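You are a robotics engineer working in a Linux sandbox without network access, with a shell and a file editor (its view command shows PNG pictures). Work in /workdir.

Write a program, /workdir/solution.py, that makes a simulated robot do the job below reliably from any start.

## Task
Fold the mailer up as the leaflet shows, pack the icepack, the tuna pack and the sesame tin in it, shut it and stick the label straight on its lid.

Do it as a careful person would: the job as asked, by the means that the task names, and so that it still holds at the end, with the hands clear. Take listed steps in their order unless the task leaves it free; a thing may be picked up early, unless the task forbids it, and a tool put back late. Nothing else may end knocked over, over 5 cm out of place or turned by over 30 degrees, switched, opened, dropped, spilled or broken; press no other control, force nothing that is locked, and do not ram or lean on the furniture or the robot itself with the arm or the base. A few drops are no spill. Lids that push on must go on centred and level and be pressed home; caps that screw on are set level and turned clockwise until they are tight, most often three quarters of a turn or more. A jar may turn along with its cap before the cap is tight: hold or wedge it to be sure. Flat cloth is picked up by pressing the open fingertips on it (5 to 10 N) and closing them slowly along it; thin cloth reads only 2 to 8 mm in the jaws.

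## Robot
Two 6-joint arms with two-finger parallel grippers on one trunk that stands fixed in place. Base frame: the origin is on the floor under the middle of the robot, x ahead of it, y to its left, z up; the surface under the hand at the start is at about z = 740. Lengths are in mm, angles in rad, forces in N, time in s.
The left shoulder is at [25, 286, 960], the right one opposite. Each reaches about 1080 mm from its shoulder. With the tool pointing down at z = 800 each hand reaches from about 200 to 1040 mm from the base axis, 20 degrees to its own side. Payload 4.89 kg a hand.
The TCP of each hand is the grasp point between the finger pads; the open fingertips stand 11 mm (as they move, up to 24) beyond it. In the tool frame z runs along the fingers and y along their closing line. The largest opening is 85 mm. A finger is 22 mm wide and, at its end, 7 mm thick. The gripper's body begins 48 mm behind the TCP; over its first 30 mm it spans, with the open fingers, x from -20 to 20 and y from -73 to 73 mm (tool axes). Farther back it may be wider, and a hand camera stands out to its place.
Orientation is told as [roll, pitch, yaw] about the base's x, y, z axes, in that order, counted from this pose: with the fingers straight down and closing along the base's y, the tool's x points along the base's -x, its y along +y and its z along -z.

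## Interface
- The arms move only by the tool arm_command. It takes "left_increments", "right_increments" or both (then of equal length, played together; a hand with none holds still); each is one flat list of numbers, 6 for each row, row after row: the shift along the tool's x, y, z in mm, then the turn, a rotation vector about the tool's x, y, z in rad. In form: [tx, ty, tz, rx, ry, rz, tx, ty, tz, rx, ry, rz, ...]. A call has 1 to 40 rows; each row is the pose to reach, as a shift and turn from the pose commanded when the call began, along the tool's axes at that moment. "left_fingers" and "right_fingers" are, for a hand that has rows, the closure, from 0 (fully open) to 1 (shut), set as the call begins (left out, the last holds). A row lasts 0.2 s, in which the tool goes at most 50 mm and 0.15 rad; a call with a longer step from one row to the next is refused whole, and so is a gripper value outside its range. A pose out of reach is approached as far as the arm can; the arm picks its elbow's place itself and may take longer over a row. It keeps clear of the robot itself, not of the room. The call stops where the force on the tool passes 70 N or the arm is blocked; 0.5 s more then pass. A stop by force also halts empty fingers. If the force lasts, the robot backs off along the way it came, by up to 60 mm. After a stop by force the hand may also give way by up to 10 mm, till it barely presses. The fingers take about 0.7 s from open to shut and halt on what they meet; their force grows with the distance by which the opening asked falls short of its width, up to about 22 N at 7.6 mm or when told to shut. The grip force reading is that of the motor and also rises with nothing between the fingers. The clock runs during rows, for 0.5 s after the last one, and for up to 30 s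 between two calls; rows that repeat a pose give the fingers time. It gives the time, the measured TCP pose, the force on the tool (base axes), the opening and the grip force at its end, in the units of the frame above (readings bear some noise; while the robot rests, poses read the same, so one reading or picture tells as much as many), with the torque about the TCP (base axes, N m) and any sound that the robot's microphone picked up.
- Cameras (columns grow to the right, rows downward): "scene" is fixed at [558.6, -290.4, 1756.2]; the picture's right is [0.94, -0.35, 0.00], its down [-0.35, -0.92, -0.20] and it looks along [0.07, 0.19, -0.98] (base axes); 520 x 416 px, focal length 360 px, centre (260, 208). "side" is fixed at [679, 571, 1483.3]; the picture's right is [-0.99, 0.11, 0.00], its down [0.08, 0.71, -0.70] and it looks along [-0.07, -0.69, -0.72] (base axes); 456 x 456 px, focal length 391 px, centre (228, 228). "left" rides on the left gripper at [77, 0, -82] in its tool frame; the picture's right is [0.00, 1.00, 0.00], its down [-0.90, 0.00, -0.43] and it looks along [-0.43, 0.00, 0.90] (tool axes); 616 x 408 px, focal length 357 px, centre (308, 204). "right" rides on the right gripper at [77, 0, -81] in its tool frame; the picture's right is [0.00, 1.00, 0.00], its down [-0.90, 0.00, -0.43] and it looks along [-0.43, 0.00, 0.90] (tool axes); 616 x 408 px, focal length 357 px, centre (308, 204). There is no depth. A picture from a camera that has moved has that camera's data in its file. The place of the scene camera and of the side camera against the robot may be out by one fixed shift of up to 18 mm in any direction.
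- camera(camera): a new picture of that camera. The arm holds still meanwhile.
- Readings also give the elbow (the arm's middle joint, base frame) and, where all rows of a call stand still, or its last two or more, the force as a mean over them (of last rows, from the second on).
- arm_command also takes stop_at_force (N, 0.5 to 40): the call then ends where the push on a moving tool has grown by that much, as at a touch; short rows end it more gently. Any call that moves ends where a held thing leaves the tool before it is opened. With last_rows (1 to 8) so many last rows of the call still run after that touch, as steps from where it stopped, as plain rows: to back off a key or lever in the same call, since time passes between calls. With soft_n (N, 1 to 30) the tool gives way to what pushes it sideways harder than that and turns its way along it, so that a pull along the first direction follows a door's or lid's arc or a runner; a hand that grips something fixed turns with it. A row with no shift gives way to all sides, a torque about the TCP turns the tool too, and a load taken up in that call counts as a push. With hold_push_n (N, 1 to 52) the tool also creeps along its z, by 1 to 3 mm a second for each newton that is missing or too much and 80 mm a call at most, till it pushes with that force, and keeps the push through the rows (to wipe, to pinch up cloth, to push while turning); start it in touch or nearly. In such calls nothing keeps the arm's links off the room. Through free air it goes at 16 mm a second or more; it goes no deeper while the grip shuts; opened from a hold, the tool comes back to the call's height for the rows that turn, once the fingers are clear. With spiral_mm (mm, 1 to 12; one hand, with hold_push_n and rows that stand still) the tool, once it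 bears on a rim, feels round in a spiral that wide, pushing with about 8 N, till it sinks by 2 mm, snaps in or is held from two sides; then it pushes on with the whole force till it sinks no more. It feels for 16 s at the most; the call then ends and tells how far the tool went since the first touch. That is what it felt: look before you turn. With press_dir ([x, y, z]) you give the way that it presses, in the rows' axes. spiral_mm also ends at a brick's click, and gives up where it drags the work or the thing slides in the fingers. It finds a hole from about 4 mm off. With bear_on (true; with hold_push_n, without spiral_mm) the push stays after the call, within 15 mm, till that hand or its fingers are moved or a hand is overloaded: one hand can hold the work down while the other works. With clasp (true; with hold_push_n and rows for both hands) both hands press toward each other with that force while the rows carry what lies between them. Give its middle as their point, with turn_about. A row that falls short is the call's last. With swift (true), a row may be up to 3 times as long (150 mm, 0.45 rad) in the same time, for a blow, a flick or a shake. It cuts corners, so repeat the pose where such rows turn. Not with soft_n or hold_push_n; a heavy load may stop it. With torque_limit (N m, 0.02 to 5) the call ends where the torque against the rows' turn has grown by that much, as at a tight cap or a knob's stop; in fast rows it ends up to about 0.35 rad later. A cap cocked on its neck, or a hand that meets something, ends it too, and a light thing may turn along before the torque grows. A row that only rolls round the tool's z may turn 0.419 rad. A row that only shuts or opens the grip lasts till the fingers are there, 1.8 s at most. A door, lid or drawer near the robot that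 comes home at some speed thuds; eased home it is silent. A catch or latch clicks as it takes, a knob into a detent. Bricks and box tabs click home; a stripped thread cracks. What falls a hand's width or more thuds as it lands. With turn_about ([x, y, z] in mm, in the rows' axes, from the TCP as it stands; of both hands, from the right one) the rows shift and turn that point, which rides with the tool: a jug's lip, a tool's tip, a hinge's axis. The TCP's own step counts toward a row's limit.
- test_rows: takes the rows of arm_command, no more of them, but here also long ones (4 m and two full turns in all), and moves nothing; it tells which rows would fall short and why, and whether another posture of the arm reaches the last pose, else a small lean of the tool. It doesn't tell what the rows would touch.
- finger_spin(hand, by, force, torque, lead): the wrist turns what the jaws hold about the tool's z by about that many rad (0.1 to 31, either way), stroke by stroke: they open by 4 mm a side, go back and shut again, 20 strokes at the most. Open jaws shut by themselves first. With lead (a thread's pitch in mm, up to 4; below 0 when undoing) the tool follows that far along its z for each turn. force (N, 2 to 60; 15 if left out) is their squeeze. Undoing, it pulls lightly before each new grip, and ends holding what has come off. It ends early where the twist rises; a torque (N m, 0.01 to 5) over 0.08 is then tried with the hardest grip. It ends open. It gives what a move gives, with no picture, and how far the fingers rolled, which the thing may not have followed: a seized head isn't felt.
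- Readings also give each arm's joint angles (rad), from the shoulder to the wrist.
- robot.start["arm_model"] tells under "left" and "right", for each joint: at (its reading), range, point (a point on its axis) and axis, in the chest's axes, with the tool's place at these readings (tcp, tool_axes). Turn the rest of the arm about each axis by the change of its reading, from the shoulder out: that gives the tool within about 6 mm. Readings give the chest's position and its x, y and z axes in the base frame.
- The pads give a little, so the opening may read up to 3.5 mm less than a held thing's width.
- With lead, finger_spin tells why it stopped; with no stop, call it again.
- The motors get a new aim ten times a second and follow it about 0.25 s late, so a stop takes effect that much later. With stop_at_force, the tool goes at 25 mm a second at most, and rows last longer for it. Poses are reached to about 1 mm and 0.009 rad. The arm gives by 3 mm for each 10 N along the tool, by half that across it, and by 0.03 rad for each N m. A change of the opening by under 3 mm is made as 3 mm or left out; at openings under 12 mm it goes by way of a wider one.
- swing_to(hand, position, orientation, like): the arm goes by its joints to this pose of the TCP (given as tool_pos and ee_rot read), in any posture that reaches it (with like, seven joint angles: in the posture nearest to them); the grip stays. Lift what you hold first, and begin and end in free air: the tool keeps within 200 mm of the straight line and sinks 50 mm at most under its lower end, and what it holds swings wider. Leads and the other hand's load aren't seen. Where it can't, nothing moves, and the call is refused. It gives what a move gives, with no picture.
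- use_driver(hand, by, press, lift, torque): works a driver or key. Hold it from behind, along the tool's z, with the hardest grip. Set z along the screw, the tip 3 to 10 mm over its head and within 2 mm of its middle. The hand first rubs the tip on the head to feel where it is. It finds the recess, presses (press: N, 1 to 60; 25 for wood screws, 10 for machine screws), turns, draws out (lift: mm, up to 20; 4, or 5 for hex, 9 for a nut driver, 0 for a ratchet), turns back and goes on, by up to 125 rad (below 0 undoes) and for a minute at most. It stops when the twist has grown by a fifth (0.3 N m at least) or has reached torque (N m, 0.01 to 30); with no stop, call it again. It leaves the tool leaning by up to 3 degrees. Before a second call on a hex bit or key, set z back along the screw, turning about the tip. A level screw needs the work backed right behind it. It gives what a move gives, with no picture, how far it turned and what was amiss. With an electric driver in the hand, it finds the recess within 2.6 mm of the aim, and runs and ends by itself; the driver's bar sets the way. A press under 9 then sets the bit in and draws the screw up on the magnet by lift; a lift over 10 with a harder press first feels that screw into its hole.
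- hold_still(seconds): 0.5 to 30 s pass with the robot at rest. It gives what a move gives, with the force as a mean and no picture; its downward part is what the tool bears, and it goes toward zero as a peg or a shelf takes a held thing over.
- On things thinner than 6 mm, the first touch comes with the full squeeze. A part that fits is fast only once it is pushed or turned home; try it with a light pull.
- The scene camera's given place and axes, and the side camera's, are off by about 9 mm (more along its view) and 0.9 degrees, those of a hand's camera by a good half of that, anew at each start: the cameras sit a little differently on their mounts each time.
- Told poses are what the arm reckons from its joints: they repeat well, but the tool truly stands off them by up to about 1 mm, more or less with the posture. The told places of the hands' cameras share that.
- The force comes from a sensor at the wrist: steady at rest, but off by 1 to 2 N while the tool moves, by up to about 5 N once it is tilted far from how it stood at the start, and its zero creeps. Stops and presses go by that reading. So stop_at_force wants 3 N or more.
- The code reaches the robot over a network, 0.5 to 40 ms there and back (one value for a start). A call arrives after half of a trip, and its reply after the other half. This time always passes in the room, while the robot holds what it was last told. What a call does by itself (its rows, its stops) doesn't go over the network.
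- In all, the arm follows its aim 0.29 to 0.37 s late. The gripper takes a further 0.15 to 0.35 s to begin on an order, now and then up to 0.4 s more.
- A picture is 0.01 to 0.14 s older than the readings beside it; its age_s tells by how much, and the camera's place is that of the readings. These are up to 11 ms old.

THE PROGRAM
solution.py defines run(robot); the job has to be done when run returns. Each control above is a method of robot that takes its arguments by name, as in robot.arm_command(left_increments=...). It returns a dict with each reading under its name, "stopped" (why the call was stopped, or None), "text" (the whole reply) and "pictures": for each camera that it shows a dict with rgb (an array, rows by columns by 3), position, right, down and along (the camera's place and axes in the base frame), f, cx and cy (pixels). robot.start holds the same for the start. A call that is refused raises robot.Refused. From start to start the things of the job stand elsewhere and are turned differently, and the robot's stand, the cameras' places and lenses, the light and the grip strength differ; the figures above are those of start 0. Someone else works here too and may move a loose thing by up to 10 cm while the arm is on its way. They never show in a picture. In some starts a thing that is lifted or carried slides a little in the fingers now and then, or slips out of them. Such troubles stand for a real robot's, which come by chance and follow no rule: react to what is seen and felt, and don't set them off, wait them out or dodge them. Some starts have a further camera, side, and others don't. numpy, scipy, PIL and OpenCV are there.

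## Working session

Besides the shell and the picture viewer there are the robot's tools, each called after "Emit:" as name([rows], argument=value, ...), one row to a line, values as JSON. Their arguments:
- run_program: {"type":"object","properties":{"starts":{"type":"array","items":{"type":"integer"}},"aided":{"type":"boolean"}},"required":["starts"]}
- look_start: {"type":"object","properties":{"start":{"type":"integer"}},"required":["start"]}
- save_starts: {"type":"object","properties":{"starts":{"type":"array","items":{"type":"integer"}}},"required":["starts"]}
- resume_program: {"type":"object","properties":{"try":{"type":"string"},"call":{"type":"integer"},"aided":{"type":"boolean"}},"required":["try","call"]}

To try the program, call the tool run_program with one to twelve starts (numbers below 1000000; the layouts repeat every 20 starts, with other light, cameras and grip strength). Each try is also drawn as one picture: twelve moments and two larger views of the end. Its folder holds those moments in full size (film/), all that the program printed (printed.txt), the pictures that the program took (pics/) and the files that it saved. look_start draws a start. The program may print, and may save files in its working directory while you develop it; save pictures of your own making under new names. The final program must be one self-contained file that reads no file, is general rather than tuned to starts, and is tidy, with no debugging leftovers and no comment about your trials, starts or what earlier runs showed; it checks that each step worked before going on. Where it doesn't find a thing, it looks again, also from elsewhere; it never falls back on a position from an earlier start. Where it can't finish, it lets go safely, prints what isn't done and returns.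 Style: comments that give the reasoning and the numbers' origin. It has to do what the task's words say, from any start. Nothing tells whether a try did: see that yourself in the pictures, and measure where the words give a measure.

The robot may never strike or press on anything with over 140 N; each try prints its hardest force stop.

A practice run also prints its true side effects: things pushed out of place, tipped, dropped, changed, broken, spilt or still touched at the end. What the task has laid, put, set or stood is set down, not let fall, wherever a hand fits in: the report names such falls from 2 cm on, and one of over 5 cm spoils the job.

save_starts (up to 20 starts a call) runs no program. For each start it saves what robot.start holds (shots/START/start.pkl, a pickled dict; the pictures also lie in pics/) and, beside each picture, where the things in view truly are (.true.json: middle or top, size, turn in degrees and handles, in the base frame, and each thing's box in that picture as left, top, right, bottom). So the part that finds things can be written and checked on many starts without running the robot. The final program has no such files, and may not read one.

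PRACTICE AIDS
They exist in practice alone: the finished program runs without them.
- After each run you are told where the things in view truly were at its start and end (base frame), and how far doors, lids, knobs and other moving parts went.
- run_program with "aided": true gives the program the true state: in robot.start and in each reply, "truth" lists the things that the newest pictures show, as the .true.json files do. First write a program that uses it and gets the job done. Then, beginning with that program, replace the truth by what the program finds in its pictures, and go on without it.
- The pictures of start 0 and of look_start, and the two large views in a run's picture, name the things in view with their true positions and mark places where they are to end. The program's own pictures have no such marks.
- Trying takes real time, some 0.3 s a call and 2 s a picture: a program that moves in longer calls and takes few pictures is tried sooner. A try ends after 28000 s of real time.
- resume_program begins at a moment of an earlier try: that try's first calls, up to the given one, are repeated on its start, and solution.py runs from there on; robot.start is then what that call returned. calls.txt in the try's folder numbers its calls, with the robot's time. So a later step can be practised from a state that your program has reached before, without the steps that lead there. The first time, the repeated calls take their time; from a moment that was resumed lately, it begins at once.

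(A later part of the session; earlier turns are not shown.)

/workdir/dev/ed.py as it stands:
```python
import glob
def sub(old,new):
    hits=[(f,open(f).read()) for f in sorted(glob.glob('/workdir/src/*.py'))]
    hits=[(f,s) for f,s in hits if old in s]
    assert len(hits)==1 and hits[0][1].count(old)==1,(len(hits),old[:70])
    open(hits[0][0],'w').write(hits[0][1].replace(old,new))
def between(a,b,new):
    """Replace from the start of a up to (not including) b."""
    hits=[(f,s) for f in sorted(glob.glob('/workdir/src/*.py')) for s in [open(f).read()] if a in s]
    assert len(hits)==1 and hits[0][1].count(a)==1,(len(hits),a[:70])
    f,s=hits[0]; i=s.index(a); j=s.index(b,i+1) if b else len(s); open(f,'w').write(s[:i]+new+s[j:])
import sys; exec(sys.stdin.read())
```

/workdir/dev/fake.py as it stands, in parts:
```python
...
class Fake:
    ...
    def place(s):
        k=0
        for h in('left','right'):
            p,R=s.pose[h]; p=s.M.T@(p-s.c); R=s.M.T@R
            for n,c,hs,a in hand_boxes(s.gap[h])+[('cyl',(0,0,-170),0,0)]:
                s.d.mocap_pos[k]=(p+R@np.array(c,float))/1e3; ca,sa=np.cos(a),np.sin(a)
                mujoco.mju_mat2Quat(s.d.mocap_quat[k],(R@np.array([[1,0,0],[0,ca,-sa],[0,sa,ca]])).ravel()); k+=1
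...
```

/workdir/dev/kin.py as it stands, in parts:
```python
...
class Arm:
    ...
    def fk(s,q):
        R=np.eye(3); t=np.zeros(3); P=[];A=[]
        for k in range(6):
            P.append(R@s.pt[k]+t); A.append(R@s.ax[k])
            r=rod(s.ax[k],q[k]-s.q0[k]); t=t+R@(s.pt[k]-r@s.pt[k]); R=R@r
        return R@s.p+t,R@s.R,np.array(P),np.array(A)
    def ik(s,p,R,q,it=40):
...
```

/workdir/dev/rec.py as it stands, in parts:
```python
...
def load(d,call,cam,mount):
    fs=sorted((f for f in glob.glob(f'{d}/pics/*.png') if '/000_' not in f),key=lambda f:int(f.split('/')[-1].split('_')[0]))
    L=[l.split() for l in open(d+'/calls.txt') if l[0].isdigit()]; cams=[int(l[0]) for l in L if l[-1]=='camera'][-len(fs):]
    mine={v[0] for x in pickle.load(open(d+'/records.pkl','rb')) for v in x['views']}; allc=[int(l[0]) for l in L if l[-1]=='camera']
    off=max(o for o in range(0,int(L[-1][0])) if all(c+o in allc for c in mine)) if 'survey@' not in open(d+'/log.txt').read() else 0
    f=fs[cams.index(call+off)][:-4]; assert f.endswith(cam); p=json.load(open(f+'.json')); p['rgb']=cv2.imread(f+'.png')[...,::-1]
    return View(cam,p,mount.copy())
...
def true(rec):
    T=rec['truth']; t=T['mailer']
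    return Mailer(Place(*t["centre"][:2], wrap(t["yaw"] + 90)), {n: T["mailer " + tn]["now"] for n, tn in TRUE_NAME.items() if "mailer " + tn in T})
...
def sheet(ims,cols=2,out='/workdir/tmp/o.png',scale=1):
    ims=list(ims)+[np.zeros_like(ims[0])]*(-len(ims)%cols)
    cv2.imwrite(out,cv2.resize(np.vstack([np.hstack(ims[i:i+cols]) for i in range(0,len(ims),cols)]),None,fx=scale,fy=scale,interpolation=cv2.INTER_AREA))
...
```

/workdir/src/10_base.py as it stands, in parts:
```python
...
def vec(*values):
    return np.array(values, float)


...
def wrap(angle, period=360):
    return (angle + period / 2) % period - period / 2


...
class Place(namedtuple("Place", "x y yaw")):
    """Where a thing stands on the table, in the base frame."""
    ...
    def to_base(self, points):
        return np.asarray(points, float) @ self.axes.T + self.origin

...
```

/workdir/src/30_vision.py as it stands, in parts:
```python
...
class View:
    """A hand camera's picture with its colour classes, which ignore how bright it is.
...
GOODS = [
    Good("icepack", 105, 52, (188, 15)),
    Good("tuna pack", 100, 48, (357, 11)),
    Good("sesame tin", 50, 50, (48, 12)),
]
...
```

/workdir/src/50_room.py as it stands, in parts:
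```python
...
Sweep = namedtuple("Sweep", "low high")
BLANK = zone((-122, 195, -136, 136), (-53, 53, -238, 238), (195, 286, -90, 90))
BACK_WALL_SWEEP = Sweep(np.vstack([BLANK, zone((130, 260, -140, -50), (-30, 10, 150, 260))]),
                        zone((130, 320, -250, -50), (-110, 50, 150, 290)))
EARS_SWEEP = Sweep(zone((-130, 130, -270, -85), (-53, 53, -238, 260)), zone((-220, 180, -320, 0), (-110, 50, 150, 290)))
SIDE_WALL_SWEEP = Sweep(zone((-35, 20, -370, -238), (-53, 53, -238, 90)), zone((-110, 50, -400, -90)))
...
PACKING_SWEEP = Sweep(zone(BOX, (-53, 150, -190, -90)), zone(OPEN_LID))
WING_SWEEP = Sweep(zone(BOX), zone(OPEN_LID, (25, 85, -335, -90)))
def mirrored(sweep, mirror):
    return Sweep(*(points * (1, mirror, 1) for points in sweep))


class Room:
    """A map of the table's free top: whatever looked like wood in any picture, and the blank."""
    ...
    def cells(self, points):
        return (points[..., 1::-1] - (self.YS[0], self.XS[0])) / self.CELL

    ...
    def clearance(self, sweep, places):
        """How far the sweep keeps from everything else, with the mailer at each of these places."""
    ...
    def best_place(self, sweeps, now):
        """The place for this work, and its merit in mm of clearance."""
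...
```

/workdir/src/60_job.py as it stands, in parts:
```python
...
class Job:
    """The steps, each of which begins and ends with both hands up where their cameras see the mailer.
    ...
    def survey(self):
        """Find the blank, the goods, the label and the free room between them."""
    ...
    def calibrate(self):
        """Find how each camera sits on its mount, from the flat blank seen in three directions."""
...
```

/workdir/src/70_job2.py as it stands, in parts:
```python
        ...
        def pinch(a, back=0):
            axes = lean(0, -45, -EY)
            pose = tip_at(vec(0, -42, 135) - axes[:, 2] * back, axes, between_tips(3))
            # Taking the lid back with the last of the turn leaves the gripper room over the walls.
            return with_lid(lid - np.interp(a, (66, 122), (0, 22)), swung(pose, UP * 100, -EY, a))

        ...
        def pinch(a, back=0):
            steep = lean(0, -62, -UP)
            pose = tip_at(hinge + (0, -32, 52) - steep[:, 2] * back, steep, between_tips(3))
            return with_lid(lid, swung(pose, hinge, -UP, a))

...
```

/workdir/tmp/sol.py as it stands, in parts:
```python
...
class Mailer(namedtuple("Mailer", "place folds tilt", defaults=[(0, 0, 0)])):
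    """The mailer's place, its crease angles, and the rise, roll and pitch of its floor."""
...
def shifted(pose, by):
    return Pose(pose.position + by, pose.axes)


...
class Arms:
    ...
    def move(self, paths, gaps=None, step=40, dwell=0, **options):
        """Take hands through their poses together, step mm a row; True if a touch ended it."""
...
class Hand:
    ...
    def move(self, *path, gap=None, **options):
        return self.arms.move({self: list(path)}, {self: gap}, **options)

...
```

```bash
cd /workdir && cat > tmp/ik2.py <<'EOF'
import sys,pickle,numpy as np; sys.path.insert(0,'/workdir/dev')
from kin import Arm,rod
np.set_printoptions(suppress=True,linewidth=200,precision=0)
marks,tr=pickle.load(open('tmp/trace.pkl','rb')); marks.append(('end','',len(tr)))
st=pickle.load(open('shots/3/start.pkl','rb')); A={h:Arm(st,h) for h in('left','right')}
c=(570,0,0)
for (n,s,a),(_,_,e) in zip(marks,marks[1:]):
    if n in('pack','stick_label'): continue
    q={h:A[h].q0.copy() for h in A}; D=[]
    for i,f in enumerate(tr[a:e]):
        h=s; (p,R),g=f[h]
        q[h],er=A[h].ik(p-(550,0,0)+(c[0],c[1],0),R,q[h],30 if i==0 else 8); _,_,P,ax=A[h].fk(q[h]); d=P[3]-P[1]; d-=ax[1]*(d@ax[1])
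        D.append((np.linalg.norm(d),i,p+R[:,2]*24-(550,0,740),P[3]-(570,0,740)))
    d=np.array([x[0] for x in D]); pk=[i for i in range(len(d)) if d[i]>700 and d[i]>=d[max(i-8,0):i+9].max() and (i==0 or d[i]!=d[i-1])]
    print(n,s,'min',d.min().round(),D[d.argmin()][2:]); [print('    ',round(D[i][0]),*D[i][1:]) for i in pk]
EOF
python3 tmp/ik2.py
```

```text
fold_back_wall right min 459.0 (array([ -56., -151.,  280.]), array([-152., -421.,  507.]))
fold_front_wall right min 371.0 (array([-144.,   20.,   59.]), array([-285., -125.,  195.]))
fold_ears right min 247.0 (array([ -88., -149.,   31.]), array([-277., -472.,  158.]))
fold_ears left min 247.0 (array([-88., 149.,  31.]), array([-276.,  472.,  158.]))
fold_side_wall right min 388.0 (array([  -8., -208.,   27.]), array([-133., -511.,  227.]))
fold_side_wall left min 388.0 (array([ -8., 208.,  27.]), array([-133.,  511.,  227.]))
bend_lid_back left min 372.0 (array([ -1.,  72., 149.]), array([-177.,  277.,  302.]))
fold_tuck_flap left min 401.0 (array([ 42., 104., 235.]), array([-137.,  403.,  368.]))
     741 40 [171. 120. 247.] [191. 433. 461.]
fold_wing left min 396.0 (array([ 37., 127., 181.]), array([-138.,  387.,  352.]))
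fold_wing right min 396.0 (array([  37., -127.,  181.]), array([-138., -387.,  352.]))
shut_lid right min 446.0 (array([-22.,  -0.,  91.]), array([-156., -156.,  278.]))
```

```bash
cd /workdir && sed -i 's/d\[i\]>700/d[i]>635/' tmp/ik2.py && python3 tmp/ik2.py | cut -c1-90 | sed 's/min.*//'
```

```text
fold_back_wall right 
     697 39 [192. -97. 110.] [ 147. -251.  382.]
     675 76 [184. -94.  10.] [ 140. -249.  282.]
     669 111 [ 167. -134.  141.] [ 117. -286.  414.]
     662 127 [246. -58.  13.] [ 150. -392.  180.]
fold_front_wall right 
fold_ears right 
fold_ears left 
     689 147 [140.  34. 187.] [124. 269. 445.]
     657 164 [ 99.  34. 199.] [ 84. 270. 457.]
fold_side_wall right 
fold_side_wall left 
bend_lid_back left 
fold_tuck_flap left 
     741 40 [171. 120. 247.] [191. 433. 461.]
fold_wing left 
fold_wing right 
shut_lid right 
     687 46 [ 131. -110.  161.] [ 167. -457.  335.]
```

```bash
cd /workdir && cat > tmp/plan.py <<'EOF'
ims=[]
for k in range(20):
    vs=[]
    for f in sorted(glob.glob(f'shots/{k}/pics/*.png')):
        p=json.load(open(f[:-4]+'.json')); p['rgb']=cv2.imread(f)[...,::-1]; vs.append(View('x',p,np.zeros(6)))
    T={t['name']:t for f in glob.glob(f'shots/{k}/pics/*.true.json') for t in json.load(open(f))['things']}
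    P=lambda n,o=0:Place(*T[n]['centre'][:2],wrap(T[n]['yaw']+o))
    m=Mailer(P('mailer',90),{}); room=Room(vs,m,[P(g.name) for g in GOODS],P('label',90))
    ears=[EARS_SWEEP,mirrored(EARS_SWEEP,-1)]
    plans={s:room.best_place([mirrored(BACK_WALL_SWEEP,mi)]+ears,m.place) for s,mi in (('right',1),('left',-1))}
    s=max(plans,key=lambda n:plans[n][1]); p=plans[s][0]; sw=[mirrored(BACK_WALL_SWEEP,1 if s=='right' else -1)]+ears
    way=room.way(m.place,p,Sweep(BLANK,BLANK))
    o=f'{k} e{room.edge} {s[0]} {np.int32(p)} c{min(room.clearance(x,[p])[0] for x in sw):.0f} way{room.clearance(Sweep(BLANK,BLANK),way).min():.0f}'; p0=p
    for n,x,mi in (('R',SIDE_WALL_SWEEP,1),('L',SIDE_WALL_SWEEP,-1),('P',PACKING_SWEEP,-1),('WL',WING_SWEEP,-1),('WR',WING_SWEEP,1)):
        q,_=room.best_place([mirrored(x,mi)],p); o+=f' {n}{np.int32(q) if q!=p else ""}c{room.clearance(mirrored(x,mi),[q])[0]:.0f}'; p=q
    print(re.sub(' +',' ',o).replace('[ ','['))
    im=np.uint8(np.dstack([(room.margins[0]>0)*150+60,(room.margins[1]>0)*150+60,(room.margins[0]>0)*150+60]))
    for x in sw:
        for pts,col in ((x.high,(0,200,255)),(x.low,(0,0,255))):
            for c in room.cells(p0.to_base(pts)): im[int(c[1]),int(c[0])]=col
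    for c in room.cells(m.place.to_base(BLANK)): im[int(c[1]),int(c[0])]=(255,0,0)
    im=im[::-1,::-1][50:,30:330].copy(); cv2.putText(im,str(k),(3,14),0,.5,(0,0,255)); ims.append(im)
sheet(ims,4,scale=1.25)
EOF
python3 dev/ed.py <<'EOF'
sub('np.arange(-15, 16, 5)]','(-5, 0, 5)]')
sub('self.edge + 75','self.edge + 65')
EOF
python3 dev/rec.py < tmp/plan.py
```

```text
0 e490 r [555 -120 -5] c-2 way22 R[555 0 0]c60 L[555 -220 5]c31 P[555 -70 0]c30 WLc130 WRc74
1 e380 r [500 -30 0] c35 way10 R[500 0 0]c38 Lc109 Pc45 WLc165 WRc69
2 e330 r [500 120 0] c-16 way45 R[500 200 -5]c30 L[500 0 0]c60 Pc35 WLc35 WR[500 180 0]c36
3 e390 r [500 0 0] c32 way64 Rc29 Lc112 Pc86 WLc208 WRc71
4 e450 r [515 170 5] c-1 way16 Rc35 L[515 0 0]c90 Pc25 WLc25 WRc25
5 e430 r [500 20 0] c30 way26 Rc57 Lc124 Pc85 WLc210 WRc53
6 e550 r [615 -30 0] c33 way69 Rc103 Lc82 Pc88 WLc215 WRc113
7 e370 r [500 140 0] c31 way64 Rc62 Lc110 P[500 0 0]c70 WLc70 WRc27
8 e210 r [544 44 0] c-24 way37 R[530 0 0]c35 L[530 -30 0]c32 Pc92 WLc92 WR[500 0 0]c32
9 e485 l [550 0 -5] c35 way16 Rc165 Lc115 Pc89 WLc89 WRc89
10 e345 r [500 30 0] c10 way31 R[500 0 -5]c37 Lc27 Pc122 WLc141 WR[500 60 0]c30
11 e490 r [555 0 0] c32 way65 Rc90 Lc131 Pc73 WLc197 WRc73
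12 e535 r [600 60 -5] c6 way29 Rc66 L[600 -60 0]c30 Pc63 WLc63 WRc27
13 e535 l [600 -50 -5] c37 way21 Rc177 Lc83 Pc107 WLc107 WRc107
14 e200 r [560 -10 5] c-37 way4 R[540 0 0]c35 Lc35 P[500 0 0]c32 WLc52 WRc52
15 e465 r [530 -20 0] c-24 way-27 R[540 40 0]c-21 L[530 -10 0]c-20 P[590 40 -5]c7 WLc12 WRc12
16 e495 r [560 0 0] c40 way40 Rc142 Lc157 Pc88 WLc220 WRc166
17 e340 r [510 160 0] c10 way36 R[500 160 0]c30 L[500 0 0]c70 Pc28 WLc28 WR[500 190 0]c33
18 e395 r [500 0 0] c80 way124 Rc28 Lc161 Pc95 WLc233 WRc74
19 e500 r [565 10 -5] c10 way47 Rc66 L[565 -110 0]c35 Pc62 WLc62 WR[565 0 0]c70
```

View /workdir/tmp/o.png

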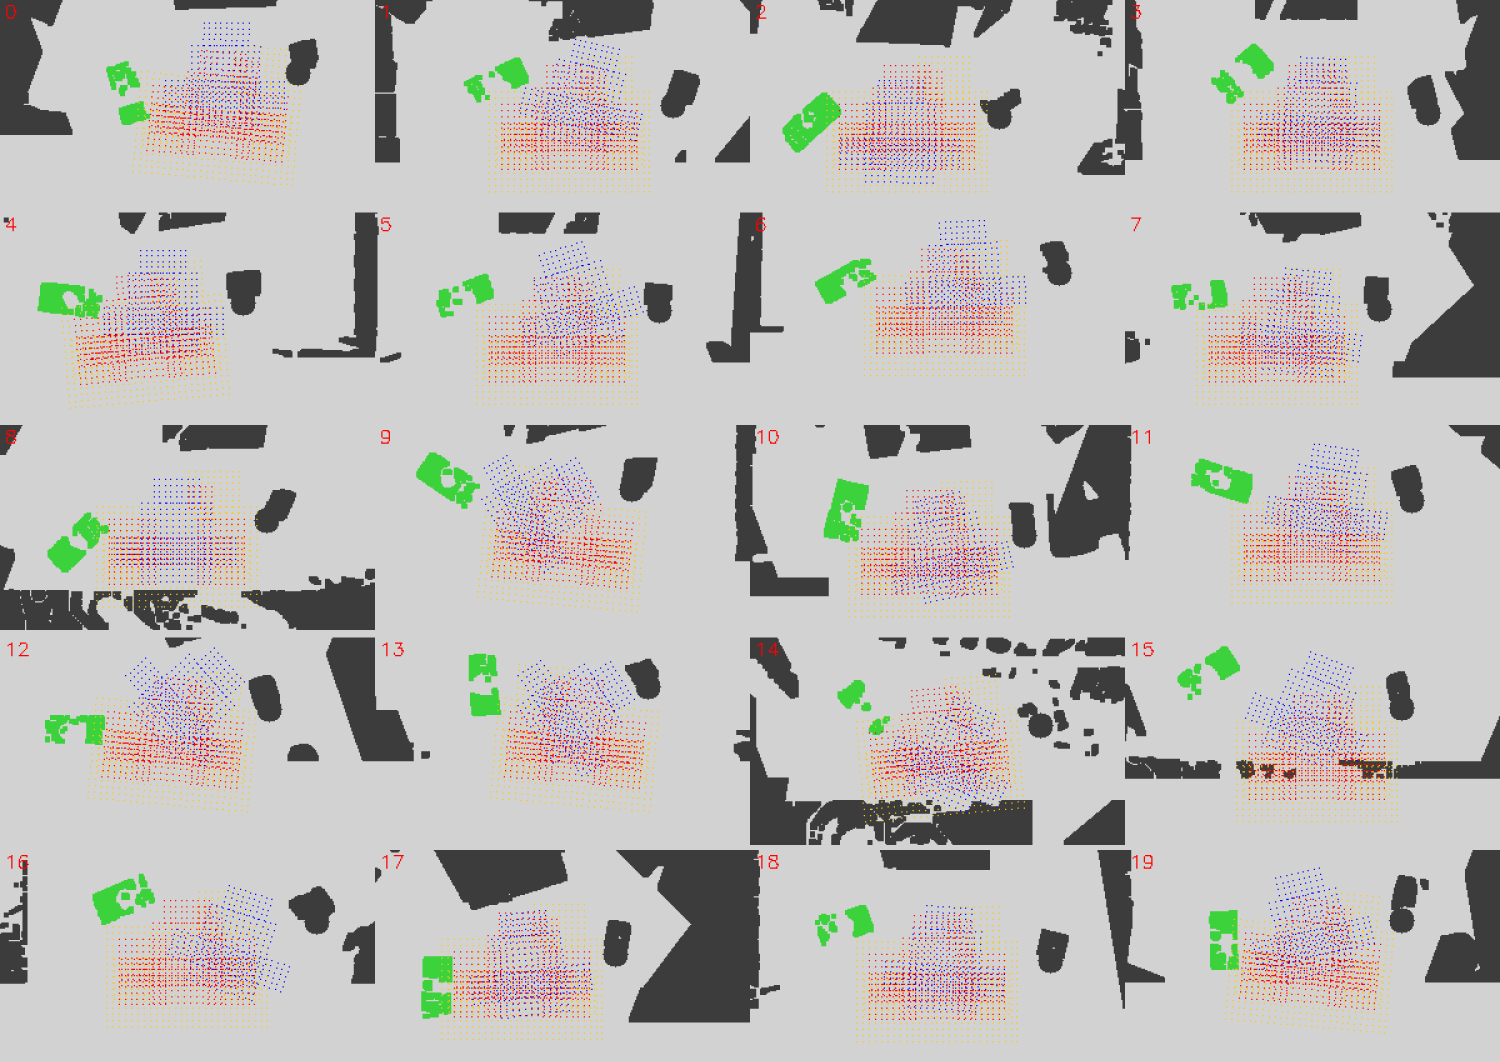

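```bash
cd /workdir && python3 dev/rec.py <<'EOF'
ims=[]
for k in range(20):
    im=cv2.imread(glob.glob(f'shots/{k}/pics/*right.png')[0]); cv2.putText(im,str(k),(3,34),0,1.2,(0,255,255),3); ims.append(im)
sheet(ims,5,scale=0.45)
EOF
```

```text
(no output)
```

View /workdir/tmp/o.png

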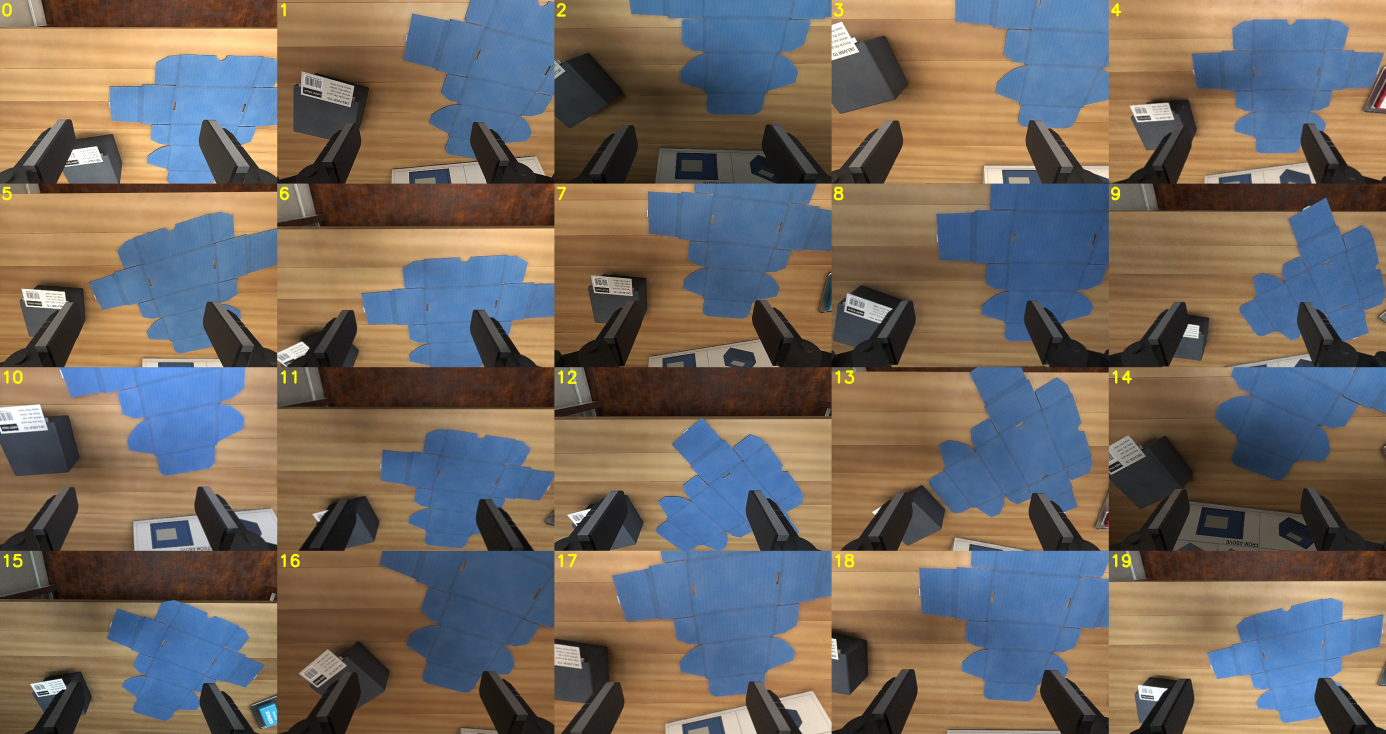

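```bash
cd /workdir && python3 dev/ed.py <<'EOF'
sub('worker.move(pinch(start, 110), pinch(start, 70), gap=45)','worker.move(shifted(pinch(start, 70), vec(-25, -30, 0)), pinch(start, 70), gap=45)')
EOF
cat > dev/x3.py <<'EOF'
def DEV_RUN(robot):
    j = Job(robot); j.survey(); j.calibrate(); print("edge", j.room.edge, "label", np.array(j.label))
EOF
dev/build dev dev/x3.py
```

```text
loads
```

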